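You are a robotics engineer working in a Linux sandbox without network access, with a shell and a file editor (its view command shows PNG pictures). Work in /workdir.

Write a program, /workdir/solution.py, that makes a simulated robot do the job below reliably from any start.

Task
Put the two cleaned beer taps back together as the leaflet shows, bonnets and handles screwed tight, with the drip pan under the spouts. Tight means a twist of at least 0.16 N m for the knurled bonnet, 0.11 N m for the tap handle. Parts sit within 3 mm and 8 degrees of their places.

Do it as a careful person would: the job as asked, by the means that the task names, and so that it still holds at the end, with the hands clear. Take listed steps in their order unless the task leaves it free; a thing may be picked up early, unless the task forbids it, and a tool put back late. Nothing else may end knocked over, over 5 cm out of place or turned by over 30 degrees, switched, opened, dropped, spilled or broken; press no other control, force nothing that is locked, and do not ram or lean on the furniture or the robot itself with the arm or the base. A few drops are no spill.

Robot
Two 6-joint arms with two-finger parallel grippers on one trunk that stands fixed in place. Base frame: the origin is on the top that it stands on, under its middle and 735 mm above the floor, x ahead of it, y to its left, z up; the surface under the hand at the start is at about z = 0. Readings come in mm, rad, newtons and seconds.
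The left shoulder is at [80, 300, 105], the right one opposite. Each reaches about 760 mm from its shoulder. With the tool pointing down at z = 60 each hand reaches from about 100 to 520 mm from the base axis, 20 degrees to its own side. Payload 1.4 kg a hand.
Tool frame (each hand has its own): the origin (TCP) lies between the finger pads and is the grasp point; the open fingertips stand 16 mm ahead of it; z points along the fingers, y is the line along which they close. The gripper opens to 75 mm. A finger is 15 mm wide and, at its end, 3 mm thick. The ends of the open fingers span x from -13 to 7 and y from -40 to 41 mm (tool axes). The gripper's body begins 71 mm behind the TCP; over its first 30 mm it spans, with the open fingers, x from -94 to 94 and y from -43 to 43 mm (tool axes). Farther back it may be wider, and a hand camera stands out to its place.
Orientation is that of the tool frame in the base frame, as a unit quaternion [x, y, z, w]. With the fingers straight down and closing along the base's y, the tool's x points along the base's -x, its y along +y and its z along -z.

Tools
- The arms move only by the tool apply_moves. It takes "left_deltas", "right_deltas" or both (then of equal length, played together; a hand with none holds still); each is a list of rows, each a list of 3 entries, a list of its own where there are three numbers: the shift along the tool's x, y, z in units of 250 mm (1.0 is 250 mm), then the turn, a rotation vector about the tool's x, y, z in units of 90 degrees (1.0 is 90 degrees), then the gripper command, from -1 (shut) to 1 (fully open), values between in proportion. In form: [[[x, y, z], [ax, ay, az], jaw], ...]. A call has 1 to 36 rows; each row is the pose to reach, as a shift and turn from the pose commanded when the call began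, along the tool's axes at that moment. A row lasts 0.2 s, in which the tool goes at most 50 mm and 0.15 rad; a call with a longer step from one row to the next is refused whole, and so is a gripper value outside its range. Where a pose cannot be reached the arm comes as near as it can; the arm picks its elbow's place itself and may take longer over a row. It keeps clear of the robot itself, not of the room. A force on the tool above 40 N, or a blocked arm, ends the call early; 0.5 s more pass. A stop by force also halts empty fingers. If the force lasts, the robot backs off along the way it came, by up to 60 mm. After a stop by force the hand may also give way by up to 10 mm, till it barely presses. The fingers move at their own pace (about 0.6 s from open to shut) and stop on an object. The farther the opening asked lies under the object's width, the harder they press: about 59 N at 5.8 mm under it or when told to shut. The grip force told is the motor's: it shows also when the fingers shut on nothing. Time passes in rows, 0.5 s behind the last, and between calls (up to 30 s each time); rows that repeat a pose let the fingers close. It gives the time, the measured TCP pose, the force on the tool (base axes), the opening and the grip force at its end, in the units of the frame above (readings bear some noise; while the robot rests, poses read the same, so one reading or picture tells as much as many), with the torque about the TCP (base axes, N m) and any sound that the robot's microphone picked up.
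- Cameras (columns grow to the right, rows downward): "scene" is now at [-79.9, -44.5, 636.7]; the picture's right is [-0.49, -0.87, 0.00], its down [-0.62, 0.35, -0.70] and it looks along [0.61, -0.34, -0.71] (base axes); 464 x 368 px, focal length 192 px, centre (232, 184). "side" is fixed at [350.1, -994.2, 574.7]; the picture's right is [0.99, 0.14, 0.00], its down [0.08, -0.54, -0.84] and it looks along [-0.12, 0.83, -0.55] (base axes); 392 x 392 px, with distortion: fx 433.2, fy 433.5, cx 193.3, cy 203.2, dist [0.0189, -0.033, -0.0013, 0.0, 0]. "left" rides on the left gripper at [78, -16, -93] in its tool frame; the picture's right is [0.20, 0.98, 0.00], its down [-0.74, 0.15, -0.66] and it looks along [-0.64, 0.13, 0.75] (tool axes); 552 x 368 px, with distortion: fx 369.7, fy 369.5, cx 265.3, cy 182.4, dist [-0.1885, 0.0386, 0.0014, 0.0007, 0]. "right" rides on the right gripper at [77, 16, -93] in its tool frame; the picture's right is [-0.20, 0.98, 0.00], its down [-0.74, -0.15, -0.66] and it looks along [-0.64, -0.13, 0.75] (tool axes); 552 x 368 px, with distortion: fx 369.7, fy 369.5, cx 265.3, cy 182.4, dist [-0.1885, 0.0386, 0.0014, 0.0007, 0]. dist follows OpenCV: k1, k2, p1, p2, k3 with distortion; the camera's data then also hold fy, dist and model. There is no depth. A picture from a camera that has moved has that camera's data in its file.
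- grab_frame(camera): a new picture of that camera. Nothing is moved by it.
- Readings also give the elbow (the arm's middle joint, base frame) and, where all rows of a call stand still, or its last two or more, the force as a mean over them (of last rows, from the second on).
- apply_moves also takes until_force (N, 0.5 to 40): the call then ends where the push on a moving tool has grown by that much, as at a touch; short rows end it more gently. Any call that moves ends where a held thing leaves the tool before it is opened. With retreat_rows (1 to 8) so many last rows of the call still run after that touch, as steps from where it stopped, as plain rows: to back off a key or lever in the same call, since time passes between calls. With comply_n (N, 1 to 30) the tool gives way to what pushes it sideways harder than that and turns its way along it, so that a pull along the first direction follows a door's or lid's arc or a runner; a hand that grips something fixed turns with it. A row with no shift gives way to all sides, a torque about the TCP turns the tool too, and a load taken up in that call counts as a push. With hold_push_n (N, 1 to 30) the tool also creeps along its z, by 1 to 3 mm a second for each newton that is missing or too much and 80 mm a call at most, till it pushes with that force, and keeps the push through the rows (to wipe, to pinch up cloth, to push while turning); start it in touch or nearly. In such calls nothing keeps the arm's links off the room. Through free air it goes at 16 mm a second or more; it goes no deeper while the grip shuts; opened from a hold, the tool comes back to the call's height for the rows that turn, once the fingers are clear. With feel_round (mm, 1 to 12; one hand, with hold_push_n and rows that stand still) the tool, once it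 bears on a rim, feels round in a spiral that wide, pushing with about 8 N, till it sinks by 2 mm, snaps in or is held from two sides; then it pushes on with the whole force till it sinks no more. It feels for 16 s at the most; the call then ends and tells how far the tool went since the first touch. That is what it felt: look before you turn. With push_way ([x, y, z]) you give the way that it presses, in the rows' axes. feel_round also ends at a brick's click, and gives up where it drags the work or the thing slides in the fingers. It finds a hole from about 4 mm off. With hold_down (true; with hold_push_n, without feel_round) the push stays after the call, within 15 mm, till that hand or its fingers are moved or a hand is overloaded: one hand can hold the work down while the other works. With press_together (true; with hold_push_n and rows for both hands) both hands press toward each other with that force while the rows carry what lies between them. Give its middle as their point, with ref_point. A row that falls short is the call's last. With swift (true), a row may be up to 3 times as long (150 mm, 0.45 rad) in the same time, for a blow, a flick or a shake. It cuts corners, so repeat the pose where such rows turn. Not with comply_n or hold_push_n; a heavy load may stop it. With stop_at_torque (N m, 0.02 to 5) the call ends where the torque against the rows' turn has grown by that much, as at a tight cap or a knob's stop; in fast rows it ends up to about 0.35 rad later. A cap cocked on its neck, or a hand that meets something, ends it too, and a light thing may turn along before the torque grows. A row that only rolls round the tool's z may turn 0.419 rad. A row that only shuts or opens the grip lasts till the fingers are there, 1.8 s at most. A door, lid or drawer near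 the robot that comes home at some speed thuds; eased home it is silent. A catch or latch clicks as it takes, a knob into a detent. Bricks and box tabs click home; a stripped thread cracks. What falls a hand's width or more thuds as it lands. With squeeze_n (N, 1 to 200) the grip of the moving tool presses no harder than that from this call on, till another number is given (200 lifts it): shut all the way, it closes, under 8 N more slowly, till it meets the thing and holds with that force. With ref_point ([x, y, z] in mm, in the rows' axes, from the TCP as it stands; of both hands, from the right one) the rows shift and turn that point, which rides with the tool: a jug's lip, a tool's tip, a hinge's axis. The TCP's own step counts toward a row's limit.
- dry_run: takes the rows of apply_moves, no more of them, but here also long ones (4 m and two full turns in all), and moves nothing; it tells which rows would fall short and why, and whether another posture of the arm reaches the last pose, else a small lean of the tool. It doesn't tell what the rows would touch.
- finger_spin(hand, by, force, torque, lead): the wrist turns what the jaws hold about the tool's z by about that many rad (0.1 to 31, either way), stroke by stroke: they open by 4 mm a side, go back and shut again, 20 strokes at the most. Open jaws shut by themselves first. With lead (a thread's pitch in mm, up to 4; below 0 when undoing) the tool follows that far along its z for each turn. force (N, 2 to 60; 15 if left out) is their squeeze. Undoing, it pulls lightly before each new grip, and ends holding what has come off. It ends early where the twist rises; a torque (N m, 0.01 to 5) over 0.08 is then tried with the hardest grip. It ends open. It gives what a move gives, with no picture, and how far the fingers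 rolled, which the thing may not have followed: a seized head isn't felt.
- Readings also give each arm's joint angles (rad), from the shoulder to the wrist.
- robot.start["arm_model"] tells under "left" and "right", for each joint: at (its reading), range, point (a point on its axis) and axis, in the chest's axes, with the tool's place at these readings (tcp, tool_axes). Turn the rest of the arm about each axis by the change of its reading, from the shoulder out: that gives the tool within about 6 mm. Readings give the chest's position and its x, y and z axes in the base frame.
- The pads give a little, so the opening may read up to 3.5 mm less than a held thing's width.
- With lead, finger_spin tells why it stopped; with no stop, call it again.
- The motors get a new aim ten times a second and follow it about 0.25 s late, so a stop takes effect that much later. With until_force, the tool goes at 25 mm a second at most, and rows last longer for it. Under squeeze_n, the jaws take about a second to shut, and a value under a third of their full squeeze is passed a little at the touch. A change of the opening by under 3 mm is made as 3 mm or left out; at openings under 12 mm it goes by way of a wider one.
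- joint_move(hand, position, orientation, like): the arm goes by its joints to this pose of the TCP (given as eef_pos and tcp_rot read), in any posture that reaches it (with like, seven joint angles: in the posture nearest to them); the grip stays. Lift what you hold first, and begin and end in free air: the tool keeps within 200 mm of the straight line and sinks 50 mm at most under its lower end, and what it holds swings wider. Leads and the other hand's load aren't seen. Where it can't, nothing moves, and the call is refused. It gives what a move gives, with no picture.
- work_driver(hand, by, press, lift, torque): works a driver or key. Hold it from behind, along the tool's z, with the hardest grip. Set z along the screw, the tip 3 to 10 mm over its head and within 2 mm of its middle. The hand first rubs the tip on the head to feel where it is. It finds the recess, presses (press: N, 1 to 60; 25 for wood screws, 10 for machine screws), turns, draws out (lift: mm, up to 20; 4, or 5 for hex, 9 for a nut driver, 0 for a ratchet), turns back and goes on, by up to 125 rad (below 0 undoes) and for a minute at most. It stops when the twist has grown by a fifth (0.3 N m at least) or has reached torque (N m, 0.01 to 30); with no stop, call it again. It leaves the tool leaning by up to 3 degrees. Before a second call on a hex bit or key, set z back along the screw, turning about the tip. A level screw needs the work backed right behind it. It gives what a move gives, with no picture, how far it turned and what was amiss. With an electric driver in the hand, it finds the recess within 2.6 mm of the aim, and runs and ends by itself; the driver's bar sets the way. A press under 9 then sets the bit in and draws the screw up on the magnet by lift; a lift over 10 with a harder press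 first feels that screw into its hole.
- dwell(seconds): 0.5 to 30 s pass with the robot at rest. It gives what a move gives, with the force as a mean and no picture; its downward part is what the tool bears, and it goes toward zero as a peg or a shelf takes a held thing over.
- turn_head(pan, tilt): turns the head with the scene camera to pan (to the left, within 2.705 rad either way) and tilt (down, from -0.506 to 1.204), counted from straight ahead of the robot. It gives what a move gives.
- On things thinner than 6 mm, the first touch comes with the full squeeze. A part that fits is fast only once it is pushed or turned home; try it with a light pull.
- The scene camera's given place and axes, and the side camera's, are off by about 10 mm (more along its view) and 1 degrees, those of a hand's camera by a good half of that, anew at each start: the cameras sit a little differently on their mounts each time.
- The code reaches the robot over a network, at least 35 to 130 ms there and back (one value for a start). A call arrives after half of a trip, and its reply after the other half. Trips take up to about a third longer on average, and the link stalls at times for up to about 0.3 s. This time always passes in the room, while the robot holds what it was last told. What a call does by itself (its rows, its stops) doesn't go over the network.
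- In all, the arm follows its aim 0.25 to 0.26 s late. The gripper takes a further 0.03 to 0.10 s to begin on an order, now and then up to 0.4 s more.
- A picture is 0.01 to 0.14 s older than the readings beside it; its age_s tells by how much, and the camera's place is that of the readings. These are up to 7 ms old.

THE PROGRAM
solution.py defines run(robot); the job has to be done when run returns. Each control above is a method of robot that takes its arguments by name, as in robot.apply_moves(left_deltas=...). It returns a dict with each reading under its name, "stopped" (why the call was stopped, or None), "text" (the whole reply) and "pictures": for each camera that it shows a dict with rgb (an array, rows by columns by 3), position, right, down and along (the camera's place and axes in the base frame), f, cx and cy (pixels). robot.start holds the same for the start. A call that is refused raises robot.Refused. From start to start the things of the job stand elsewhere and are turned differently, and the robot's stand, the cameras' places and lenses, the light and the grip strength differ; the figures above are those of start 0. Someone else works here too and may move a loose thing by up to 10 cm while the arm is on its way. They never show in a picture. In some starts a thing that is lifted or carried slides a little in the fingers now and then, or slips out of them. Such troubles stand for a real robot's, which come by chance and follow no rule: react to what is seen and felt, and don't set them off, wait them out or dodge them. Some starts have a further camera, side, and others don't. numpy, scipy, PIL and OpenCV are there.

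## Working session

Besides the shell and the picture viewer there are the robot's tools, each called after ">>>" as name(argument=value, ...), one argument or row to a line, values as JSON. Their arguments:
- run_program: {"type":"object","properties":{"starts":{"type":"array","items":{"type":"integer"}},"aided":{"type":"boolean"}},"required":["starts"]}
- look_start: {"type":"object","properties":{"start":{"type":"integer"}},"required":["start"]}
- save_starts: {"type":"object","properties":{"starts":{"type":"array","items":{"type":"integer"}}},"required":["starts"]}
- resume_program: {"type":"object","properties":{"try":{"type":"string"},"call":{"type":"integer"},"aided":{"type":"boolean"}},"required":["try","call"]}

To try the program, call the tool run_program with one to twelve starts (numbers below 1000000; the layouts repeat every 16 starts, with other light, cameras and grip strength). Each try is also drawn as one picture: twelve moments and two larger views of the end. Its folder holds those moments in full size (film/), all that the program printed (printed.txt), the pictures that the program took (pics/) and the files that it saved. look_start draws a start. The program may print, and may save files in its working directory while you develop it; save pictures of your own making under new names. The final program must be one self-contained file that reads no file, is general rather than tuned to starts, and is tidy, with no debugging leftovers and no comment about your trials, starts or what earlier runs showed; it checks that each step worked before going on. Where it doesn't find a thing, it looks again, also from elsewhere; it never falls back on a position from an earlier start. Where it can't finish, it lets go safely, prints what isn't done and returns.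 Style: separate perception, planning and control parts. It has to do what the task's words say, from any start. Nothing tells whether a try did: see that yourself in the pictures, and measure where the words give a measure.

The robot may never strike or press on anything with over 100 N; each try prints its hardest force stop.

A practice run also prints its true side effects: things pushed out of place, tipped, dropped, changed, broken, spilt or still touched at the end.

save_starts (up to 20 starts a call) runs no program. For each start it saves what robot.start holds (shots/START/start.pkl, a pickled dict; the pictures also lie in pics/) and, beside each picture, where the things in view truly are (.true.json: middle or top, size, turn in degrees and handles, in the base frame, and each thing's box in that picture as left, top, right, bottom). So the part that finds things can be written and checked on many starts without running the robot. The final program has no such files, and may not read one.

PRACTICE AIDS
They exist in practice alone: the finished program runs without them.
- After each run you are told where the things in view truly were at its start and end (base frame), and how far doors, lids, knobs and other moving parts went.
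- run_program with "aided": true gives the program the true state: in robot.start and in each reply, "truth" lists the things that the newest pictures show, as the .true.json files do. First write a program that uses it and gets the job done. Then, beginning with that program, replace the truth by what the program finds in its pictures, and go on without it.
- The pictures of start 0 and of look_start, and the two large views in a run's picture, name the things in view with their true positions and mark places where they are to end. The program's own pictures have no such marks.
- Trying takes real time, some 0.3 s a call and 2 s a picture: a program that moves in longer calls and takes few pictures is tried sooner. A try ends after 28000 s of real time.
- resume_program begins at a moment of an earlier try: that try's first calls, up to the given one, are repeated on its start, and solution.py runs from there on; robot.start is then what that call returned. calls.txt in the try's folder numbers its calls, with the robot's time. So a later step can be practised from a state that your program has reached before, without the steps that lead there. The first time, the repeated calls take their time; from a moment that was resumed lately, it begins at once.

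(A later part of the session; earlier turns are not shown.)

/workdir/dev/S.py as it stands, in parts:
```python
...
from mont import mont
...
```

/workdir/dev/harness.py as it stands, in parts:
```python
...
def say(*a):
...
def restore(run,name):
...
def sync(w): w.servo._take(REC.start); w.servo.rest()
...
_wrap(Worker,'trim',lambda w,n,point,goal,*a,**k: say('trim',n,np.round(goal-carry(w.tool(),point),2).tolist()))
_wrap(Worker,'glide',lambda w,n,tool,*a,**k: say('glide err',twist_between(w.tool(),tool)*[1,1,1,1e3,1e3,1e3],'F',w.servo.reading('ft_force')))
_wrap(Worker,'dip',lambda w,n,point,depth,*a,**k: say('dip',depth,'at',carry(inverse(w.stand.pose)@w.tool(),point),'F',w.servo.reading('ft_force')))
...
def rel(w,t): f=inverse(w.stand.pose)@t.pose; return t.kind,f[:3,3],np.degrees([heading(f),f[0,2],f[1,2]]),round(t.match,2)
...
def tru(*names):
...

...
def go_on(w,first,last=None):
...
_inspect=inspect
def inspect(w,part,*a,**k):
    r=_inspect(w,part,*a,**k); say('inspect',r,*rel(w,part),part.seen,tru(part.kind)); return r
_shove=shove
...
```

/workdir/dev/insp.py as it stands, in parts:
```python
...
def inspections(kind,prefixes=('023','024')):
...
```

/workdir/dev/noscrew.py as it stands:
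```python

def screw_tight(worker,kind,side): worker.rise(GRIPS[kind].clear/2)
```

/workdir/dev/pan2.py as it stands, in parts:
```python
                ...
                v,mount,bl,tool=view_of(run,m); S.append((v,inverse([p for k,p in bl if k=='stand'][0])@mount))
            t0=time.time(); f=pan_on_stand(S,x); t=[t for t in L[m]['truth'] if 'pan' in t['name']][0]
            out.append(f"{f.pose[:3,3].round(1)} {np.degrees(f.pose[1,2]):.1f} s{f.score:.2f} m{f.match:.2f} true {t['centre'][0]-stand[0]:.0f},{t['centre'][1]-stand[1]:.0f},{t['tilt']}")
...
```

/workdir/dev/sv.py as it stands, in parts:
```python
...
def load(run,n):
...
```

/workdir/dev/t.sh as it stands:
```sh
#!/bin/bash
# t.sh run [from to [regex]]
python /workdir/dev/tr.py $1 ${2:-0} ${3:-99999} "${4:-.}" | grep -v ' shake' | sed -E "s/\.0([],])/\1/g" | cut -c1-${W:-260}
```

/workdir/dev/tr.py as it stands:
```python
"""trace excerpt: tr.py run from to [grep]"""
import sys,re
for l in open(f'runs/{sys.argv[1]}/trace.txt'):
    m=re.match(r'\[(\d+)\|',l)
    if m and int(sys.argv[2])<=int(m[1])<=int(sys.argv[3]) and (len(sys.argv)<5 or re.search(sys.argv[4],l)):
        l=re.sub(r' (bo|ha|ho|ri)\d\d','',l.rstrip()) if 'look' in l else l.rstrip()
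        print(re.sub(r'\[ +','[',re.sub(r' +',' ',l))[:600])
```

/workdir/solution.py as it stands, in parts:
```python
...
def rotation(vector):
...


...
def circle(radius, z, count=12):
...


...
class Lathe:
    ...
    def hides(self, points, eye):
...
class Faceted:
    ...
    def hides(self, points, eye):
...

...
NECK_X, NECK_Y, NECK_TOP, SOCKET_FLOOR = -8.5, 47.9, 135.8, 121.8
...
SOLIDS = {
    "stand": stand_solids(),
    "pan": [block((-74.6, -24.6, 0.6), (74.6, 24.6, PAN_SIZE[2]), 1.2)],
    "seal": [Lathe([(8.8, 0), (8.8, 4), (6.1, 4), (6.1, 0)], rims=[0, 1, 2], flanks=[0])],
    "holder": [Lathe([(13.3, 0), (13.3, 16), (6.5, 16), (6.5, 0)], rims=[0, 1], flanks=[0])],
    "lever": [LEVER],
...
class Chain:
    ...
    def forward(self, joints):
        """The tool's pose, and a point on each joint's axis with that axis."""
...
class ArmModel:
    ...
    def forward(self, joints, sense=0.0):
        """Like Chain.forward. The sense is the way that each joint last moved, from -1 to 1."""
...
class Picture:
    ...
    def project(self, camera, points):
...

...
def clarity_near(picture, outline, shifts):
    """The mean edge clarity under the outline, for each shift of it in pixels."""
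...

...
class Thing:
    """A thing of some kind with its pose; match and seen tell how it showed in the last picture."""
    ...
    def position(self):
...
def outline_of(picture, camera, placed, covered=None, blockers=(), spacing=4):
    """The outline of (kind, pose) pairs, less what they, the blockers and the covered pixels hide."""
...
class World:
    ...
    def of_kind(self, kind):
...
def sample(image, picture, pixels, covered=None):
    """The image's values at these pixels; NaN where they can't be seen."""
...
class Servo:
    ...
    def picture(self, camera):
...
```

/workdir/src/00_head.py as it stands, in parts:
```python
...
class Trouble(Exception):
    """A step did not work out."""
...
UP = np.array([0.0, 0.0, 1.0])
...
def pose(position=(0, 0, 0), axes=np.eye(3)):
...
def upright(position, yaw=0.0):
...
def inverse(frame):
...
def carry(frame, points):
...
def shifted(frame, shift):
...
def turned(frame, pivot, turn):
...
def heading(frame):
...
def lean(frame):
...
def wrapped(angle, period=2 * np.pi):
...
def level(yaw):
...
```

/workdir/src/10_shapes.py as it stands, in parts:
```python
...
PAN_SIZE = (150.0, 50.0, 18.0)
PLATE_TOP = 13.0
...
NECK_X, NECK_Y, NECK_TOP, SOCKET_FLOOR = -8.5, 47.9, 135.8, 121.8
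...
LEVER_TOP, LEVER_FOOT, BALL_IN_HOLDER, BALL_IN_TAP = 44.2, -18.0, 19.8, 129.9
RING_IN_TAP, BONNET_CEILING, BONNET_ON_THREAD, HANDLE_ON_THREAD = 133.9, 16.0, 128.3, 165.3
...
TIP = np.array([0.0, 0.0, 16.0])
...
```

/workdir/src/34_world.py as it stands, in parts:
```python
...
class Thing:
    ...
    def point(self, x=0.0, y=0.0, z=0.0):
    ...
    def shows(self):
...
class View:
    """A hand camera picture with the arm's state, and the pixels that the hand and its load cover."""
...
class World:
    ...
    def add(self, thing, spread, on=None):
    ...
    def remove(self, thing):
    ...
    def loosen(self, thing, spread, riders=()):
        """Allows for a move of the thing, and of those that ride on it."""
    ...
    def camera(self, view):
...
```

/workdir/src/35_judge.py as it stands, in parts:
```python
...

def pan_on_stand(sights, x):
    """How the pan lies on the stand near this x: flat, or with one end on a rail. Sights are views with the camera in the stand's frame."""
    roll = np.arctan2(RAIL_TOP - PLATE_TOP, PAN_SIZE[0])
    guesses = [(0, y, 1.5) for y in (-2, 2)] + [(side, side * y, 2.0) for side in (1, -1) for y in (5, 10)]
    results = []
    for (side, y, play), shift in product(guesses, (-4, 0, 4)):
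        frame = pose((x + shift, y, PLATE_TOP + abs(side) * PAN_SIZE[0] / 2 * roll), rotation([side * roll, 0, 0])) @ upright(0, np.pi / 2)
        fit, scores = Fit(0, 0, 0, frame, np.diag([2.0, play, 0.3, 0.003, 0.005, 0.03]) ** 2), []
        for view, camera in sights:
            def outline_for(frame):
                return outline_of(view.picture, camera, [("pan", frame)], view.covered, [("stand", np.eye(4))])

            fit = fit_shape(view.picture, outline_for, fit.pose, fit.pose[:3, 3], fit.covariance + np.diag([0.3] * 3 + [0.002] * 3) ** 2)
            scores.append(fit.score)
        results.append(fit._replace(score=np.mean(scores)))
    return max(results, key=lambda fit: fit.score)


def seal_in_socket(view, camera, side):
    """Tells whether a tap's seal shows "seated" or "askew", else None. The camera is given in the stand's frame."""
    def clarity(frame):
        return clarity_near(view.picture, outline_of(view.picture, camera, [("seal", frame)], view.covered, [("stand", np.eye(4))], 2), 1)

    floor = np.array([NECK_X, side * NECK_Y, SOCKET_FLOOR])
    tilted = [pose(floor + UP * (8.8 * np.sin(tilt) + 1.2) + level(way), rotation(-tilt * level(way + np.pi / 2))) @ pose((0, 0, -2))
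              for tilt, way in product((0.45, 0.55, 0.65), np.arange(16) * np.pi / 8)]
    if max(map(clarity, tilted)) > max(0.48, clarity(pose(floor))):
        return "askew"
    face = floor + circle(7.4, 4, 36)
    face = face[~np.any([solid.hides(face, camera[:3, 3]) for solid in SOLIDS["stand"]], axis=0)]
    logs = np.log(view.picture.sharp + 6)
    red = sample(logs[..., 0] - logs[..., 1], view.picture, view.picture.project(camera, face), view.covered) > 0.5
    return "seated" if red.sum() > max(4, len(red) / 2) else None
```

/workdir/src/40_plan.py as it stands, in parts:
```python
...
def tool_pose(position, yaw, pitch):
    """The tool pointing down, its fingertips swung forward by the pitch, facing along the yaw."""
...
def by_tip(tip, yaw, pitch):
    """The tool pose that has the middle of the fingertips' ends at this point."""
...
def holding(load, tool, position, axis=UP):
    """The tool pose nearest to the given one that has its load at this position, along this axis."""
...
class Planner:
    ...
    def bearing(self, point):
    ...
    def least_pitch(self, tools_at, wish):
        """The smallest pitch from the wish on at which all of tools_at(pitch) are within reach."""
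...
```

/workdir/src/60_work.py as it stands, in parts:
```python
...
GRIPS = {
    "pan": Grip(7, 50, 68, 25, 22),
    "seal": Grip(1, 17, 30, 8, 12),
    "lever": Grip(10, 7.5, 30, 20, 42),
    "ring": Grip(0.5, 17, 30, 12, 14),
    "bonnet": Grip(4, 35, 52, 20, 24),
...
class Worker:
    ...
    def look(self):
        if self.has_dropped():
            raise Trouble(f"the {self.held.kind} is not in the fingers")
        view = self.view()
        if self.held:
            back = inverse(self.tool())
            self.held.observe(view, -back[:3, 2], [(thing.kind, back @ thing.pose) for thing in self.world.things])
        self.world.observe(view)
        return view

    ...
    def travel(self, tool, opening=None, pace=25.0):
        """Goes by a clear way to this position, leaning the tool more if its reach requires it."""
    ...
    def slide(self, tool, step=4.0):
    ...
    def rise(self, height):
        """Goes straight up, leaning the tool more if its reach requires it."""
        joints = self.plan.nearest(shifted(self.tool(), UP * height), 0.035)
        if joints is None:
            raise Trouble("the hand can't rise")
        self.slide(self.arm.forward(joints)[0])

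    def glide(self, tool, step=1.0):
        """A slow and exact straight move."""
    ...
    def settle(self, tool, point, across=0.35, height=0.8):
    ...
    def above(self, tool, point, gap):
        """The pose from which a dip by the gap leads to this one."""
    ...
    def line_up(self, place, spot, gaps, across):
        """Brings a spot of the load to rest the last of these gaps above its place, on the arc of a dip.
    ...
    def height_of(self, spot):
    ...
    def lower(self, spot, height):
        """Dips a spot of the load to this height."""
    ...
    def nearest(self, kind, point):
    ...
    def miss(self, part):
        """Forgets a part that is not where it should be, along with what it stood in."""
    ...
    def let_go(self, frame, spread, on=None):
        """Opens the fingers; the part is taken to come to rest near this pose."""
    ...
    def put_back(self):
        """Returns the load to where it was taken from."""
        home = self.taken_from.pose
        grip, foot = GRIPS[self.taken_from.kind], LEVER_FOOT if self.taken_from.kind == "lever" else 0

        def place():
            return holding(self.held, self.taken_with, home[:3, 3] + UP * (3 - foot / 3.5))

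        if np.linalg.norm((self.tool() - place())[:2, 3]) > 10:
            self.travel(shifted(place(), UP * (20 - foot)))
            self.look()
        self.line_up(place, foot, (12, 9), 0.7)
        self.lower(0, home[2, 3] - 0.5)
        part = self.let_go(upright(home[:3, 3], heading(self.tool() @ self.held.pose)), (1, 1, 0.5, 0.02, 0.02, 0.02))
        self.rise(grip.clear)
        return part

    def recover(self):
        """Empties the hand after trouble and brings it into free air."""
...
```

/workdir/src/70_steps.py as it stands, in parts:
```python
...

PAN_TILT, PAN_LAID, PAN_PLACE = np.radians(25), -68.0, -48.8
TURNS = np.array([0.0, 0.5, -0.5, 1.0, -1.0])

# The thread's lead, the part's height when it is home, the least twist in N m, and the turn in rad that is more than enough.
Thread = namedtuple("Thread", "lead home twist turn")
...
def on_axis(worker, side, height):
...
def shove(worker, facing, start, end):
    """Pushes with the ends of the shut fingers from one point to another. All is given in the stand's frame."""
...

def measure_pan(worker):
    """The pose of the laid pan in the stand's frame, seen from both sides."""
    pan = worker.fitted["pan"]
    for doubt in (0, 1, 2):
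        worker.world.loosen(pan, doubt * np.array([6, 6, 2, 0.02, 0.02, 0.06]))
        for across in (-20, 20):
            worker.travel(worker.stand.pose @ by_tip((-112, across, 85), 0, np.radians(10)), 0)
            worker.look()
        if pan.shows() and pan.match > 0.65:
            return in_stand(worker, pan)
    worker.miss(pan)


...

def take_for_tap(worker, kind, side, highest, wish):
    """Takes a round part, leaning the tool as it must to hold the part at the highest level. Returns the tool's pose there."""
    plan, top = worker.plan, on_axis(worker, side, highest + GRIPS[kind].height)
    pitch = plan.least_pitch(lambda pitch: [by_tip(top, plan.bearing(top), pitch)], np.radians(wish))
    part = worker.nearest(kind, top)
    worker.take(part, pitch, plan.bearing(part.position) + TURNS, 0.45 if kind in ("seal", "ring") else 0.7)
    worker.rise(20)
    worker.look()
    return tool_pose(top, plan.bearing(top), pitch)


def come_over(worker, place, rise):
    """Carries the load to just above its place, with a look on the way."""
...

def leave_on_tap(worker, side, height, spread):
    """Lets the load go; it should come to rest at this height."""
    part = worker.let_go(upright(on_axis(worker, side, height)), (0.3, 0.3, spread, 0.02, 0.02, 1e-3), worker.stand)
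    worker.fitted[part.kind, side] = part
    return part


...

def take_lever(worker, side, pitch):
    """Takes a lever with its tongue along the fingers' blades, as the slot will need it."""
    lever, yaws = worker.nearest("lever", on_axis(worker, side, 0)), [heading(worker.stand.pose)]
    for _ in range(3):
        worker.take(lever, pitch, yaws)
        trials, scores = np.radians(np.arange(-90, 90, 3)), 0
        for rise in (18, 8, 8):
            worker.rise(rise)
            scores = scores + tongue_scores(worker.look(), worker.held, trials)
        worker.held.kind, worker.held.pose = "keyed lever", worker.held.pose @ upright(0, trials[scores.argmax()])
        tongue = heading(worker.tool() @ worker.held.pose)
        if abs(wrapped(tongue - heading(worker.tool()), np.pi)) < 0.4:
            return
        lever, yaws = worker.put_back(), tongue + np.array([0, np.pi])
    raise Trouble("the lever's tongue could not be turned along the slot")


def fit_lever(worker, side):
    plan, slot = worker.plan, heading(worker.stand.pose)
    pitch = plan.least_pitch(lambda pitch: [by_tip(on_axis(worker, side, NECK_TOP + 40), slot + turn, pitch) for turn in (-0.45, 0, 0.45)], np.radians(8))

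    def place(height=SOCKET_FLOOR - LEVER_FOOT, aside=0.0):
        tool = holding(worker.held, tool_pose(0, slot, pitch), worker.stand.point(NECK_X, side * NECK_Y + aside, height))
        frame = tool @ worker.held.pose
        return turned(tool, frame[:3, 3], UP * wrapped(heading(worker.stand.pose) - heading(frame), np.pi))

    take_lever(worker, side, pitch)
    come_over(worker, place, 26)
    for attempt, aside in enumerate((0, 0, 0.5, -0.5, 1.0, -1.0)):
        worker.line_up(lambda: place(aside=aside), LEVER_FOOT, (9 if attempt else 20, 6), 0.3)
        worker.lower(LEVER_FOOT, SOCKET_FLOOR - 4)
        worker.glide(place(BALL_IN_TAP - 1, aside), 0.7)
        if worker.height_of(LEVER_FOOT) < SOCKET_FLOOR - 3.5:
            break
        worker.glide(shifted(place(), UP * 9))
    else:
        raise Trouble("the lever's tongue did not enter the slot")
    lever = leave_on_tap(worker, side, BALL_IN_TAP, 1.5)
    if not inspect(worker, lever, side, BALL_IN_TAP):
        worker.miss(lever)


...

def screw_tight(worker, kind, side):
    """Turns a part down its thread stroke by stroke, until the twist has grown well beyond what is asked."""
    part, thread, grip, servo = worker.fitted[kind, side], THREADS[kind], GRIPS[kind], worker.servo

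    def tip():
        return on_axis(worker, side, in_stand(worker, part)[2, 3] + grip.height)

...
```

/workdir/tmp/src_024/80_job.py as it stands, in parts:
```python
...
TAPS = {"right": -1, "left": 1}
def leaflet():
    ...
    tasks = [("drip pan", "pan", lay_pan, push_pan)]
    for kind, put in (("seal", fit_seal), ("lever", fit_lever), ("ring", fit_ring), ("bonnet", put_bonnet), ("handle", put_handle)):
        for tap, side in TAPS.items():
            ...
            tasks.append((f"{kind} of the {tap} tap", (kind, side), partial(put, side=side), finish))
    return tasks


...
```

View /workdir/start0/pics/000_side.png

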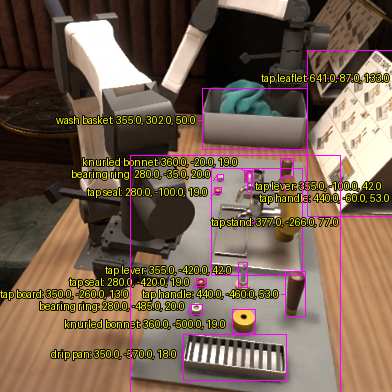

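```bash
cd /workdir && export PYTHONPATH=$PYTHONPATH:dev && cat > dev/ed.py <<'EOF'
def edit(p,*pairs):
    s=open(p).read()
    for a,b in pairs:
        assert s.count(a)==1,(p,a,s.count(a)); s=s.replace(a,b)
    open(p,'w').write(s)
def between(p,a,b,new):
    s=open(p).read(); i=s.index(a); j=s.index(b,i) if b else len(s); open(p,'w').write(s[:i]+new+s[j:])
EOF
python - <<'EOF'
from ed import *
edit('src/35_judge.py',('def pan_on_stand(sights, x):','def pan_on_stand(sights):'),('How the pan lies on the stand near this x: flat,','How the pan lies on the stand: flat,'),
 ('for (side, y, play), shift in product(guesses, (-4, 0, 4)):','for (side, y, play), x in product(guesses, range(-80, -46, 4)):'),('pose((x + shift, y,','pose((x, y,'))
edit('dev/pan2.py',('pan_on_stand(S,x)','pan_on_stand(S)'))
p='src/70_steps.py'
edit(p,('np.radians(25), -68.0, -48.8','np.radians(25), -68.0, -48.3'),
 ('TURNS = np.array([0.0, 0.5, -0.5, 1.0, -1.0])\n','TURNS = np.array([0.0, 0.5, -0.5, 1.0, -1.0])\nASIDES = np.array([(0, 0, 0), (0, 0, 0), (0, 0.6, 0), (0, -0.6, 0), (1, 0, 0), (-1, 0, 0), (0, 1.2, 0), (0, -1.2, 0)])\n'))
between(p,'def measure_pan(','def take_for_tap(','''def sight(worker):
    """A new view, with the camera's pose in the stand's frame."""
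    view = worker.look()
    return view, inverse(worker.stand.pose) @ worker.world.camera(view)


def measure_pan(worker):
    """The pose of the laid pan in the stand's frame, seen from both sides."""
    pan = worker.fitted["pan"]
    worker.world.loosen(pan, (6, 3, 2, 0.03, 0.02, 0.04))
    for distance in (112, 130):
        sights = []
        for across in (-20, 20):
            worker.travel(worker.stand.pose @ by_tip((-distance, across, 85), 0, np.radians(10)), 0)
            sights.append(sight(worker))
        fit = pan_on_stand(sights)
        if fit.score > 0.45:
            worker.world.remove(pan)
            pan.pose = worker.stand.pose @ fit.pose
            worker.world.add(pan, (0.5, 0.5, 0.3, 0.005, 0.005, 0.01), worker.stand)
            return fit.pose
    worker.miss(pan)


def push_pan(worker):
    """Pushes the pan to the middle between the rails and back under the spouts."""
    for slack in np.arange(1.3, 2.4, 0.15):
        frame = measure_pan(worker)
        x, y, z = frame[:3, 3]
        if abs(y) > slack + 0.3 or z > PLATE_TOP + 2:
            side = np.sign(y)
            end = np.array([x - 8, side * (PAN_SIZE[0] / 2 + 6.5), PLATE_TOP + 14])
            shove(worker, side * np.pi / 2, end + [0, y + side * 7, 0], end)
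        elif x < PAN_PLACE - slack or abs(wrapped(heading(frame) - np.pi / 2, np.pi)) > 0.05:
            end = np.array([PAN_PLACE - PAN_SIZE[1] / 2 - 2.6, 0, PLATE_TOP + 8])
            shove(worker, np.pi / 2, end + [x - PAN_PLACE - 8, 0, 0], end)
        else:
            return
        worker.world.loosen(worker.stand, (0.5, 0.5, 0, 0, 0, 0.003), worker.fitted.values())
    raise Trouble("the pan did not get to its place")


''')
between(p,'def leave_on_tap(','def take_lever(','''def insert(worker, place, spot, clear, across, depth, wobbly=None):
    """Sinks a spot of the load by this depth past the pose place(), trying again a little aside while it meets a rim."""
    for aside in ASIDES:
        def aim():
            return shifted(place(), aside)

        if wobbly:
            worker.world.loosen(wobbly, (0, 0, 0, 0.015, 0.015, 0))
        worker.line_up(aim, spot, (clear, 5), across)
        mouth = carry(place(), worker.held.point(z=spot))[2]
        worker.lower(spot, mouth - 4)
        worker.glide(shifted(aim(), -UP * depth), 0.7)
        worker.look()
        if worker.height_of(spot) < mouth - 3.5:
            return
        clear = 9
        worker.glide(shifted(place(), UP * clear))
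        worker.look()
    raise Trouble(f"the {worker.taken_from.kind} does not go in")


def leave_on_tap(worker, side, height, spread):
    """Lets the load go; it should come to rest at this height."""
    part = worker.let_go(upright(on_axis(worker, side, height)), (0.3, 0.3, spread, 0.02, 0.02, 1e-3), worker.stand)
    worker.fitted[part.kind, side] = part
    return part


def sights_of_tap(worker, side):
    """Looks at the neck of a tap from one side after another."""
    worker.rise(8)
    for turn in (0, 0.45 * side, -0.3 * side):
        yaw = worker.plan.bearing(on_axis(worker, side, 0)) + turn
        worker.travel(by_tip(on_axis(worker, side, NECK_TOP + 40) - 35 * level(yaw), yaw, np.radians(12)), 50)
        yield sight(worker)


def inspect(worker, part, side):
    """Makes sure that a part shows where it was left on a tap."""
    if not any(part.shows() for _ in sights_of_tap(worker, side)):
        worker.miss(part)


def put_seal(worker, side):
    tool = take_for_tap(worker, "seal", side, NECK_TOP + 10, 4)

    def place():
        return holding(worker.held, tool, on_axis(worker, side, NECK_TOP))

    come_over(worker, place, 12)
    worker.line_up(place, 0, (6, 3), 0.35)
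    worker.lower(0, NECK_TOP - 1.5)
    leave_on_tap(worker, side, SOCKET_FLOOR, 0.3)


def seat_seal(worker, side):
    """Makes sure that the seal lies on the floor of the socket; one that hangs askew is poked down with the shut fingers."""
    def poking(depth):
        return by_tip(on_axis(worker, side, NECK_TOP - depth), worker.plan.bearing(on_axis(worker, side, 0)) + turn, np.radians(12))

    for turn in (0, 0.8, -0.8):
        state = next(filter(None, (seal_in_socket(*each, side) for each in sights_of_tap(worker, side))), None)
        if state == "seated":
            return
        if state is None:
            worker.miss(worker.fitted["seal", side])
        worker.travel(poking(-15), 0)
        worker.look()
        worker.settle(poking(-5), TIP, 0.6, 1.5)
        worker.glide(poking(9))
        worker.glide(poking(-8))
    raise Trouble("the seal hangs askew in its socket")


''')
between(p,'def fit_lever(','def screw_tight(','''def put_lever(worker, side):
    plan, slot = worker.plan, heading(worker.stand.pose)
    pitch = plan.least_pitch(lambda pitch: [by_tip(on_axis(worker, side, NECK_TOP + 40), slot + turn, pitch) for turn in (-0.45, 0, 0.45)], np.radians(8))

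    def place():
        tool = holding(worker.held, tool_pose(0, slot, pitch), on_axis(worker, side, SOCKET_FLOOR - LEVER_FOOT))
        frame = tool @ worker.held.pose
        return turned(tool, frame[:3, 3], UP * wrapped(heading(worker.stand.pose) - heading(frame), np.pi))

    take_lever(worker, side, pitch)
    come_over(worker, place, 26)
    insert(worker, place, LEVER_FOOT, 20, 0.3, SOCKET_FLOOR - LEVER_FOOT - BALL_IN_TAP)
    inspect(worker, leave_on_tap(worker, side, BALL_IN_TAP, 0.5), side)


def pass_over_stem(worker, tool, side, spot, clear, across):
    """Brings the hole at a spot of the load over the end of the lever's stem, from this far above."""
    lever = worker.fitted["lever", side]

    def place():
        return holding(worker.held, tool, lever.point(z=LEVER_TOP) - UP * spot)

    worker.world.loosen(lever, (0, 0, 0, 0.025, 0.025, 0))
    come_over(worker, place, clear + 5)
    insert(worker, place, spot, clear, across, BALL_IN_TAP + LEVER_TOP - HANDLE_ON_THREAD, lever)
    worker.world.loosen(lever, (0, 0, 0, 0.015, 0.015, 0))


def put_ring(worker, side):
    tool = take_for_tap(worker, "ring", side, BALL_IN_TAP + LEVER_TOP + 14, 8)
    pass_over_stem(worker, tool, side, 0, 8, 0.4)
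    worker.glide(holding(worker.held, tool, on_axis(worker, side, NECK_TOP + 6)), 1.5)
    worker.look()
    inspect(worker, leave_on_tap(worker, side, RING_IN_TAP, 0.6), side)


def put_bonnet(worker, side):
    tool = take_for_tap(worker, "bonnet", side, BALL_IN_TAP + LEVER_TOP + 12, 8)

    def place():
        return holding(worker.held, tool, on_axis(worker, side, NECK_TOP - 1))

    pass_over_stem(worker, tool, side, BONNET_CEILING, 22, 0.6)
    insert(worker, place, 0, 8, 0.4, NECK_TOP - BONNET_ON_THREAD)
    leave_on_tap(worker, side, BONNET_ON_THREAD, 1)


def put_handle(worker, side):
    tool = take_for_tap(worker, "handle", side, BALL_IN_TAP + LEVER_TOP + 16, 20)
    pass_over_stem(worker, tool, side, 0, 8, 0.4)
    leave_on_tap(worker, side, HANDLE_ON_THREAD, 1.5)


''')
edit(p,('def screw_tight(worker, kind, side):','def screw_tight(kind, worker, side):'))
between('src/80_job.py','    for kind, put in','    return tasks','''    steps = (("seal", put_seal, seat_seal), ("lever", put_lever, None), ("ring", put_ring, None),
             ("bonnet", put_bonnet, partial(screw_tight, "bonnet")), ("handle", put_handle, partial(screw_tight, "handle")))
    for (kind, put, finish), (tap, side) in product(steps, TAPS.items()):
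        tasks.append((f"{kind} of the {tap} tap", (kind, side), partial(put, side=side), finish and partial(finish, side=side)))
''')
edit('src/60_work.py',('''        self.lower(0, home[2, 3] - 0.5)
        part = self.let_go(upright(home[:3, 3], heading(self.tool() @ self.held.pose)), (1, 1, 0.5, 0.02, 0.02, 0.02))
''','''        self.lower(0, home[2, 3] - 0.5)
        for extra in (1, 4):
            if self.height_of(0) > home[2, 3] + 1.5:
                self.glide(holding(self.held, self.taken_with, home[:3, 3] - UP * extra))
        part = self.let_go(upright(home[:3, 3], heading(self.tool() @ self.held.pose)), (1, 1, 0.5, 0.05, 0.05, 0.02))
'''))
edit('dev/harness.py',('''    r=_inspect(w,part,*a,**k); say('inspect',r,*rel(w,part),part.seen,tru(part.kind)); return r''','''    _inspect(w,part,*a,**k); say('inspect True',*rel(w,part),part.seen,tru(part.kind))
_sis=seal_in_socket
def seal_in_socket(*a):
    r=_sis(*a); say('seal state',r,tru('seal')); return r
_pos=pan_on_stand
def pan_on_stand(*a):
    r=_pos(*a); say('pan fit',r.pose[:3,3],round(r.score,2),tru('pan')); return r'''))
open('dev/noscrew.py','w').write("\ndef screw_tight(kind,worker,side): worker.rise(GRIPS[kind].clear/2)\n")
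EOF
cat > dev/s1.py <<'EOF'
from insp import *
for r,v,s,ok in inspections('seal'):
    out=[]
    for n in v:
        d=load(r,n); view=View(d['pic'],0,0,d['mount'],d['opening']); cam=inverse([p for k,p in d['things'] if k=='stand'][0])@d['cam']
        out.append((seal_in_socket(view,cam,s),seal_in_socket(view,cam,-s) if s<0 else None))
    if out!=[('seated',None)]: print(r,out)
EOF
python dev/s1.py; python dev/bench.py lever,seal,bonnet; grep -n "def travel" -A12 src/60_work.py | head -5
```

```text
024_start4 [('seated', None), ('seated', None)]
024_start7 [('seated', 'askew')]
024_start8 [('seated', None), ('seated', None), ('seated', 'askew')]
024_start9 [('seated', None), (None, None), ('seated', None)]
024_start9 [('seated', None), ('seated', None), ('seated', None)]
024_start14 [('askew', None), ('askew', None), ('askew', None)]
024_start18 [('seated', None), (None, None), ('seated', None)]
023_start0 lever 260:[-2.0,-0.1,-0.3] 4° 34/53 m0.75 n96
023_start6 bonnet 457:[0.7,-0.1,4.7] 2° 13/62 m0.79 n163
024_start3 lever 255:[-0.6,0.0,-1.8] 1° 12/42 m0.73 n84
024_start8 lever 177:[-0.5,-0.6,-0.9] 1° 50/64 m0.80 n31
024_start14 seal 141:[0.4,0.0,2.3] 0° 14/50 m0.69 n80
024_start15 lever 225:[0.3,0.1,2.6] 0° 25/67 m0.79 n30
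024_start15 bonnet 348:[3.3,0.0,7.8] 1° 13/46 m0.73 n141
024_start17 bonnet 380:[0.9,-0.0,4.5] 1° 9/65 m0.79 n137
lever lean error [0.62 1.33 1.77 2.72] match [0.58 0.65 0.7  0.77]
78:    def travel(self, tool, opening=None, pace=25.0):
79-        """Goes by a clear way to this position, leaning the tool more if its reach requires it."""
80-        goal = self.plan.nearest(tool, 0.03)
81-        if goal is None:
82-            raise Trouble("a place is out of reach")
```

```bash
cd /workdir && export PYTHONPATH=$PYTHONPATH:dev && python - <<'EOF'
from ed import *
between('src/35_judge.py','def seal_in_socket(',None,'''def seal_in_socket(view, camera, side):
    """Tells whether a tap's seal shows "seated" or "askew", else None. The camera is given in the stand's frame."""
    def clarity(frame):
        outline = outline_of(view.picture, camera, [("seal", frame)], view.covered, [("stand", np.eye(4))], 2)
        return clarity_near(view.picture, outline, 1) * min(1, len(outline) / 25)

    def is_red(frame):
        face = carry(frame, circle(7.4, 4, 36))
        face = face[~np.any([solid.hides(face, camera[:3, 3]) for solid in SOLIDS["stand"]], axis=0)]
        logs = np.log(view.picture.sharp + 6)
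        red = sample(logs[..., 0] - logs[..., 1], view.picture, view.picture.project(camera, face), view.covered) > 0.5
        return red.sum() > max(4, len(red) / 2)

    seated = pose((NECK_X, side * NECK_Y, SOCKET_FLOOR))
    askew = max((seated @ pose(UP * (8.8 * np.sin(tilt) + 1.2) + level(way), rotation(-tilt * level(way + np.pi / 2))) @ pose((0, 0, -2))
                 for tilt, way in product((0.45, 0.55, 0.65), np.arange(16) * np.pi / 8)), key=clarity)
    if clarity(askew) > max(0.48, clarity(seated)) and is_red(askew):
        return "askew"
    return "seated" if is_red(seated) else None


''')
edit('src/60_work.py',('''        """Goes straight up, leaning the tool more if its reach requires it."""
        joints = self.plan.nearest(shifted(self.tool(), UP * height), 0.035)
        if joints is None:
            raise Trouble("the hand can't rise")
        self.slide(self.arm.forward(joints)[0])
''','''        """Goes straight up as far as it can, leaning the tool more if its reach requires it."""
        for share in (1, 0.6, 0.3):
            joints = self.plan.nearest(shifted(self.tool(), UP * height * share), 0.035)
            if joints is not None:
                return self.slide(self.arm.forward(joints)[0])
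'''),('''        if self.held:
            self.put_back()
''','''        if self.held:
            self.rise(35)
            self.put_back()
'''))
EOF
python dev/s1.py; grep CHECK runs/024_start14/trace.txt; cat > dev/e9.py <<'EOF'

def main(robot):
    w=restore('024_start14','seal1'); sync(w)
    s=max(w.world.of_kind('seal'),key=lambda t:t.position[1]); w.world.remove(s)
    w.fitted['seal',1]=w.world.add(Thing('seal',upright(on_axis(w,1,SOCKET_FLOOR))),(.3,.3,.3,.02,.02,.001),w.stand); w.servo.jaw=50
    go_on(w,'seal1')
EOF
python dev/build.py solution.py dev/harness.py dev/noscrew.py dev/e9.py && python -c "import solution"
```

```text
024_start4 [('seated', None), ('seated', None)]
024_start8 [('seated', None), ('seated', None), ('seated', None)]
024_start9 [('seated', None), (None, None), ('seated', None)]
024_start9 [('seated', None), ('seated', None), ('seated', None)]
024_start14 [('askew', None), ('askew', None), ('askew', None)]
024_start18 [('seated', None), (None, None), ('seated', None)]
[35|44] CHECKPOINT pan call 35
[82|139] CHECKPOINT panf call 82
[100|183] CHECKPOINT seal-1 call 100
[127|222] CHECKPOINT seal1 call 127
```

>>> resume_program(
  try="024_start14",
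  call=156,
  aided=true,
)

```text
start 14: the program ran to its end; ended at 1140 s after 453 calls; force stops 0; side effects: none; picture: runs/025_start14/film.png
truly, at the start (base frame, mm): tap lever middle [355.0, -100.0, 42.0], turned -90.0 degrees; tap seal middle [280.0, -420.0, 19.0], turned -90.0 degrees; tap lever middle [355.0, -420.0, 42.0], turned 0.0 degrees; drip pan middle [350.0, -570.0, 18.0], turned 0.0 degrees; knurled bonnet middle [360.0, -20.0, 19.0], turned -90.0 degrees; tap handle middle [440.0, -60.0, 53.0], turned -90.0 degrees; knurled bonnet middle [360.0, -500.0, 19.0], turned -90.0 degrees; tap handle middle [440.0, -460.0, 53.0], turned -90.0 degrees; wash basket middle [355.0, 302.0, 50.0], turned 0.0 degrees; tap leaflet middle [627.0, 73.0, 133.0], turned -89.0 degrees; tap board middle [350.0, -260.0, 13.0], turned -90.0 degrees; small wooden bin middle [425.0, -790.0, 38.0], turned -90.0 degrees; tap stand middle [380.0, -260.0, 77.0], turned -90.0 degrees
truly, at the end (base frame, mm): tap lever middle [372.0, -307.0, 152.0], turned 90.0 degrees; drip pan middle [332.0, -259.0, 32.0], turned 90.0 degrees; knurled bonnet middle [372.0, -212.0, 147.0], turned -121.0 degrees; tap handle middle [372.0, -212.0, 218.0], turned -106.0 degrees; knurled bonnet middle [372.0, -308.0, 147.0], turned -57.0 degrees; tap handle middle [372.0, -307.0, 218.0], turned -68.0 degrees; wash basket middle [355.0, 302.0, 50.0], turned 0.0 degrees; tap stand middle [380.0, -260.0, 77.0], turned -90.0 degrees; tap board middle [350.0, -260.0, 13.0], turned -90.0 degrees; tap leaflet middle [627.0, 73.0, 133.0], turned -89.0 degrees
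real 914 cpu 59 calls 453
```

```bash
cd /workdir && export PYTHONPATH=$PYTHONPATH:dev; W=170 dev/t.sh 025_start14 0 30 'state|glide|TROUBLE'; python dev/ev.py 025; grep -E "glide err" runs/025_start14/trace.txt | sed -E 's/glide err//; s/ F .*//' | awk '{printf "%s%s", $0, (NR%3?"   ":"\n")}'; grep -E "inspect|DONE" runs/025_start14/trace.txt | cut -c1-100
```

```text
[4|270] seal state askew [('seal', [373, -212, 137], -109, 37, [128, 145]), ('seal', [372, -308, 133], -80, 0, [131, 135])]
[9|282] glide err [-2. -0.7 -0.6 -1.9 1.8 1.5] F [0. 0.3 0.5]
[10|287] glide err [-0.8 -0.1 -0.5 -0.8 6.3 1.8] F [-3. -0.4 -2.7]
[13|289] seal state seated [('seal', [373, -212, 133], -113, 0, [131, 135]), ('seal', [372, -308, 133], -80, 0, [131, 135])]
[18|302] glide err [0.7 0.3 0.5 0.7 -3.5 -1.2] F [-2.2 0. 0.3]
025_start14 [39] T: a place is out of reach; [129] T: the lever's tongue could not be turned along the slot; [296] !! apply_moves ['stopped in row 5 (right hand): the held thing left the tool; the commanded pose is now the measured one']; [296] bonnet at [362, -487, 19] tilt 0; [297] T: the arm stopped in row 5 (right hand): the held thing left the tool; the commanded pose is now the measured one
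[9|282]  [-2.  -0.7 -0.6 -1.9  1.8  1.5]   [10|287]  [-0.8 -0.1 -0.5 -0.8  6.3  1.8]   [18|302]  [ 0.7  0.3  0.5  0.7 -3.5 -1.2]
[46|351]  [ 0.3  0.4 -1.2  3.1 -3.3 -0.9]   [67|389]  [-0.9  0.8 -1.8  5.8 -3.3  2.1]   [74|406]  [ -4.6  -3.2 -13.2 -30.   42.3  -1.1]
[100|459]  [-2.1 -1.  -4.9 -9.3  9.1 -2.9]   [101|462]  [-3.1 -0.7 -7.5 -8.4 22.2 -0.9]   [108|476]  [ 0.1 -0.9 -1.6  1.2  1.5 -2.2]
[136|529]  [ 0.7 -0.5  0.1  1.1 -2.6 -2.5]   [159|573]  [ -3.1  -5.7 -17.3 -43.2  45.9  -3.9]   [185|627]  [ 1.2  0.5 -1.7  3.1 -4.8  5.2]
[195|643]  [ 2.   0.2  1.3  1.2 -2.9 -1.2]   [220|690]  [-0.5 -0.  -0.5  5.1  0.9  2.8]   [230|705]  [ 1.4 -1.7  1.4 -6.1 -6.   1.4]
[247|734]  [-0.4  0.1  2.4  5.2 -8.3  1.1]   [249|739]  [-0.3 -0.4  1.   2.4 -9.9  1.9]   [259|754]  [ 0.8 -0.2 -0.3  3.4  0.5  0.5]
[277|784]  [ 0.7 -0.   2.8  1.6 -5.2 -0.3]   [279|789]  [-0.2 -0.9  3.4  5.4 -9.5  1.6]   [289|805]  [ 1.2 -1.5 -0.1  0.  -3.1  0.2]
[306|829]  [-0.1  0.2 -2.9  0.3  2.4 -0.2]   [329|878]  [-0.3 -0.3  1.9 -0.2 -8.9 -1.6]   [335|891]  [-0.1  0.7 -1.7  1.3  0.3  0.7]
[343|905]  [ 0.5  0.2 -1.8  0.1 -1.  -1. ]   [361|942]  [-1.6 -0.2  0.8  0.2 -6.4  1.3]   [371|963]  [-0.9 -0.1 -1.5 -1.  -2.   0. ]
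[379|980]  [ 2.3 -0.6 -0.  -5.1 -7.5  1.6]   [401|1024]  [ 0.1 -0.1 -0.9 -3.9 -3.  -1.5]   [409|1043]  [ 1.8  1.6 -3.4  1.8 -1.2 -0.4]
[447|1127]  [-0.2  0.1 -0.4  1.5 -3.9  6.5]   [13|289] DONE seal1 seal [ -8.3  48.  122.1] [-0.5 -0.3 -0.1] 0.68 [('seal', [373.0, -212.0, 133.0],
[190|630] inspect True lever [ -8.6 -47.9 129.6] [-0.5 -0.4  0. ] 0.78 76 [('lever', [372.0, -308.0,
[190|630] DONE lever-1 lever [ -8.6 -47.9 129.6] [-0.5 -0.4  0. ] 0.78 [('lever', [372.0, -308.0, 15
[225|695] inspect True lever [ -8.5  48.2 129.7] [-0.4 -0.2 -0.2] 0.78 75 [('lever', [373.0, -212.0,
[225|695] DONE lever1 lever [ -8.5  48.2 129.7] [-0.4 -0.2 -0.2] 0.78 [('lever', [373.0, -212.0, 152
[254|743] inspect True ring [ -8.6 -47.8 133.5] [-0.4 -0.9  0. ] 0.72 42 [('ring', [372.0, -308.0, 1
[254|743] DONE ring-1 ring [ -8.6 -47.8 133.5] [-0.4 -0.9  0. ] 0.72 [('ring', [372.0, -308.0, 146.0
[284|793] inspect True ring [ -8.5  48.3 134.2] [-0.4 -0.2  0.1] 0.74 51 [('ring', [373.0, -212.0, 1
[284|793] DONE ring1 ring [ -8.5  48.3 134.2] [-0.4 -0.2  0.1] 0.74 [('ring', [373.0, -212.0, 146.0]
[338|894] DONE bonnet-1 bonnet [ -8.5 -47.9 128.3] [-0.4 -0.2 -0.1] 0.0 [('bonnet', [372.0, -308.0, 
[374|966] DONE bonnet1 bonnet [ -8.5  47.9 128.3] [-0.4 -0.2 -0.1] 0.0 [('bonnet', [372.0, -212.0, 1
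[404|1027] DONE handle-1 handle [ -8.5 -47.9 165.3] [-0.4 -0.2 -0.1] 0.0 [('handle', [372.0, -307.0,
[450|1130] DONE handle1 handle [ -8.5  47.9 165.3] [-0.4 -0.2 -0.1] 0.0 [('handle', [372.0, -212.0, 
```

```bash
cd /workdir && export PYTHONPATH=$PYTHONPATH:dev && W=200 dev/t.sh 025_start14 20 80 'look|TROUBLE|let go|grip|dip|glide' | sed -E 's/corr \[[^]]*\]//; s/\.[0-9]{6,}//' ; python - <<'EOF'
import pickle
last=None
for n,name,r in pickle.load(open('/workdir/runs/025_start14/log.pkl','rb')):
    t=[(t['centre'],t['yaw'],t['tilt']) for t in r.get('truth',[]) if t['name'].endswith('lever') and t['centre'][1]<-380]
    if t and n<165 and r.get('right_finger_force',9)<1 and t!=last: print(n,t); last=t
EOF
```

```text
[21|307] grip (0, 20) 6.8 31.6
[22|307] look [363.8 -414.6 44.9]  st75 held [2. -0.2 25.2] [-14.5 0.4 -55.4] 0.77 35
[24|309] look [362.8 -414.1 59. ]  st76 held [1.9 -0.1 25.2] [-14.3 0.4 -55.5] 0.7 35
[26|310] look [361.6 -413.6 64.2]  st76 held [1.9 -0.1 25.1] [-14.2 0.4 -55.5] 0.71 36
[28|312] look [360.5 -413.5 69.6]  st76 held [1.9 -0.1 25.2] [-14.1 0.3 -55.5] 0.7 37
[32|323] dip 2 at [-21.9 -160.9 20.4] F [-1.9 1.4 0.1]
[33|323] look [365.6 -413.6 63.6]  st77 held [1.9 -0.2 25.2] [-14.2 0.5 -55.5] 0.56 85
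[36|329] look [365.4 -415. 63.2]  st77 held [1.8 -0.2 25.3] [-14.3 0.5 -55.5] 0.61 85
[37|335] dip 19 at [-25.4 -160.1 20.7] F [-2.9 1.2 0.3]
[38|336] grip (30,) 29.8 0.1
[38|336] let go []
[39|339] TROUBLE a place is out of reach <- carry_out put_lever take_lever take travel
[40|340] grip (45.8,) 45.8 0.2
[43|343] look [341.7 -414.7 129.2]  st66 le71
[45|345] look [358.8 -413.8 86.1]  st76 le65
[46|351] glide err [0.3 0.4 -1.2 3.1 -3.3 -0.9] F [1.7 -0.7 1. ]
[47|351] look [363.7 -415.6 46.1]  st74 le60
[51|362] grip (0, 20) 6.8 41.8
[52|362] look [364.1 -415.3 44.6]  st74 held [2.9 -0.1 24.6] [-19.1 0.9 -54. ] 0.75 34
[54|364] look [363.4 -414.7 59.8]  st76 held [2.9 -0.1 24.6] [-19.1 0.9 -54. ] 0.76 37
[56|365] look [362.5 -414.1 66.5]  st75 held [2.8 -0.1 24.6] [-18.9 0.8 -54.1] 0.71 36
[58|367] look [361.6 -414. 73.2]  st76 held [2.8 -0.1 24.7] [-19.2 0.8 -54. ] 0.74 36
[61|375] dip 2 at [-21.8 -161.6 19.8] F [-2. 0.7 -0.6]
[62|375] look [365.1 -415.1 62.5]  st76 held [2.8 -0.2 24.6] [-19.1 1. -54. ] 0.6 94
[65|381] look [364. -415.4 62.2]  st76 held [2.9 -0.2 24.5] [-19.1 1.1 -54. ] 0.64 94
[66|387] dip 19 at [-25.8 -160. 20.8] F [-2.1 1.4 0.8]
[67|389] glide err [-0.9 0.8 -1.8 5.8 -3.3 2.1] F [4.7 -1.7 1.6]
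[68|390] grip (30,) 29.6 0.0
[68|390] let go []
[71|398] look [368. -388.2 128. ]  le75
[73|400] look [364.7 -408.5 85.5]  le71
[74|406] glide err [-4.6 -3.2 -13.2 -30. 42.3 -1.1] F [0. -2.8 7.8]
[75|406] look [372.7 -406.9 58.3]  se23
1 [([355.0, -420.0, 42.0], 0.0, 0)]
38 [([356.0, -420.0, 42.0], 0.0, 6)]
68 [([355.0, -420.0, 42.0], 0.0, 6)]
102 [([355.0, -420.0, 42.0], -2.0, 5)]
128 [([355.0, -420.0, 42.0], 2.0, 2)]
153 [([356.0, -420.0, 42.0], 2.0, 6)]
```

```bash
cd /workdir && export PYTHONPATH=$PYTHONPATH:dev && python - <<'EOF'
from sv import *
for run,c in pickle.load(open('tmp/seqs.pkl','rb')):
    if c[0][1][0]=='lever':
        d=pickle.load(open(f'runs/{run}/view{c[0][0]:04d}.pkl','rb')); t=d['tool']; y=np.degrees(wrapped(heading(t)+np.pi))
        if abs(y)>20: print(run,c[0][0],t[:3,3].round(),round(y),round(np.degrees(np.pi-lean(t))),d['joints'].round(2))
for n in (22,52,71,73,75):
    d=pickle.load(open(f'runs/025_start14/view{n:04d}.pkl','rb')); t=d['tool']; print(n,t[:3,3].round(),round(np.degrees(wrapped(heading(t)+np.pi))),round(np.degrees(np.pi-lean(t))),d['joints'].round(2),[(p[:3,3].round(1),np.degrees([heading(p),lean(p)]).round()) for k,p in d['things'] if k=='lever' and p[1,3]<-380])
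EOF
W=200 dev/t.sh 025_start14 75 190 'TROUBLE|let go|grip|glide' | sed -E 's/corr \[[^]]*\]//; s/\.[0-9]{6,}//'; python dev/sv.py 025_start14 2 1 73,75
```

```text
023_start0 197 [ 342. -431.   46.] 87 9 [-0.38  0.17  1.9   1.08  1.37 -1.96]
023_start1 175 [ 347. -422.   45.] 87 11 [-0.36  0.21  1.86  1.13  1.39 -1.94]
023_start2 175 [ 350. -430.   45.] 84 12 [-0.38  0.23  1.84  1.15  1.37 -1.8 ]
023_start6 176 [ 353. -426.   45.] 87 11 [-0.36  0.22  1.85  1.13  1.39 -1.89]
024_start3 169 [ 345. -421.   46.] 87 9 [-0.35  0.17  1.9   1.09  1.44 -1.91]
024_start4 201 [ 362. -420.   45.] 84 14 [-0.36  0.26  1.81  1.19  1.37 -1.87]
024_start7 201 [ 357. -419.   46.] 84 12 [-0.36  0.23  1.83  1.15  1.4  -1.81]
024_start8 175 [ 364. -429.   45.] 87 14 [-0.39  0.28  1.78  1.22  1.34 -1.91]
024_start11 183 [ 344. -431.   45.] 87 10 [-0.38  0.19  1.89  1.09  1.4  -1.84]
024_start13 176 [ 342. -420.   46.] 87 10 [-0.35  0.18  1.89  1.1   1.44 -1.88]
024_start15 181 [ 351. -422.   45.] 87 11 [-0.36  0.21  1.85  1.13  1.39 -1.9 ]
024_start16 213 [ 342. -430.   45.] 84 9 [-0.38  0.18  1.9   1.08  1.37 -1.89]
024_start17 183 [ 349. -420.   45.] 87 10 [-0.35  0.2   1.87  1.11  1.41 -1.92]
024_start18 176 [ 351. -429.   45.] 85 11 [-0.37  0.22  1.85  1.13  1.39 -1.8 ]
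22 [ 364. -415.   45.] 1 15 [-0.37  0.18  1.91  0.87  1.47 -0.44] []
52 [ 364. -415.   45.] 0 15 [-0.37  0.18  1.91  0.88  1.47 -0.44] []
71 [ 368. -388.  128.] -89 15 [-0.29  0.17  1.58  1.38  1.81  1.19] [(array([ 368.9, -414.6,   19.6]), array([90.,  5.]))]
73 [ 367. -409.   85.] -89 15 [-0.35  0.2   1.71  1.2   1.81  1.13] [(array([ 369. , -414.5,   19.6]), array([90.,  6.]))]
75 [ 373. -407.   58.] -90 14 [-0.36  0.2   1.83  1.05  1.76  1.13] [(array([ 369. , -414.5,   19.6]), array([90.,  6.]))]
[81|423] grip (0, 20) 6.2 40.7
[100|459] glide err [-2.1 -1. -4.9 -9.3 9.1 -2.9] F [3.3 -1.9 3.4]
[101|462] glide err [-3.1 -0.7 -7.5 -8.4 22.2 -0.9] F [-1.1 -0.7 3.3]
[102|463] grip (30,) 30.2 0.0
[102|463] let go []
[108|476] glide err [0.1 -0.9 -1.6 1.2 1.5 -2.2] F [1.4 0.2 0.2]
[115|492] grip (0, 20) 6.8 32.7
[128|512] grip (30,) 29.8 0.1
[128|512] let go []
[129|515] TROUBLE the lever's tongue could not be turned along the slot <- go_on carry_out carry_out put_lever take_lever
[130|516] grip (45.8,) 45.8 0.0
[136|529] glide err [0.7 -0.5 0.1 1.1 -2.6 -2.5] F [-0.9 -0.3 -1. ]
[139|535] grip (0, 20) 6.8 43.4
[153|558] grip (30,) 29.6 0.0
[153|558] let go []
[159|573] glide err [-3.1 -5.7 -17.3 -43.2 45.9 -3.9] F [-2.1 -3.1 8.6]
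[166|591] grip (0, 20) 5.9 23.6
[185|627] glide err [1.2 0.5 -1.7 3.1 -4.8 5.2] F [3.4 -0.2 2.7]
[187|628] grip (30,) 29.6 0.0
[187|628] let go [('lever', [372, -308, 152], 92, 0, [121, 183])]
```

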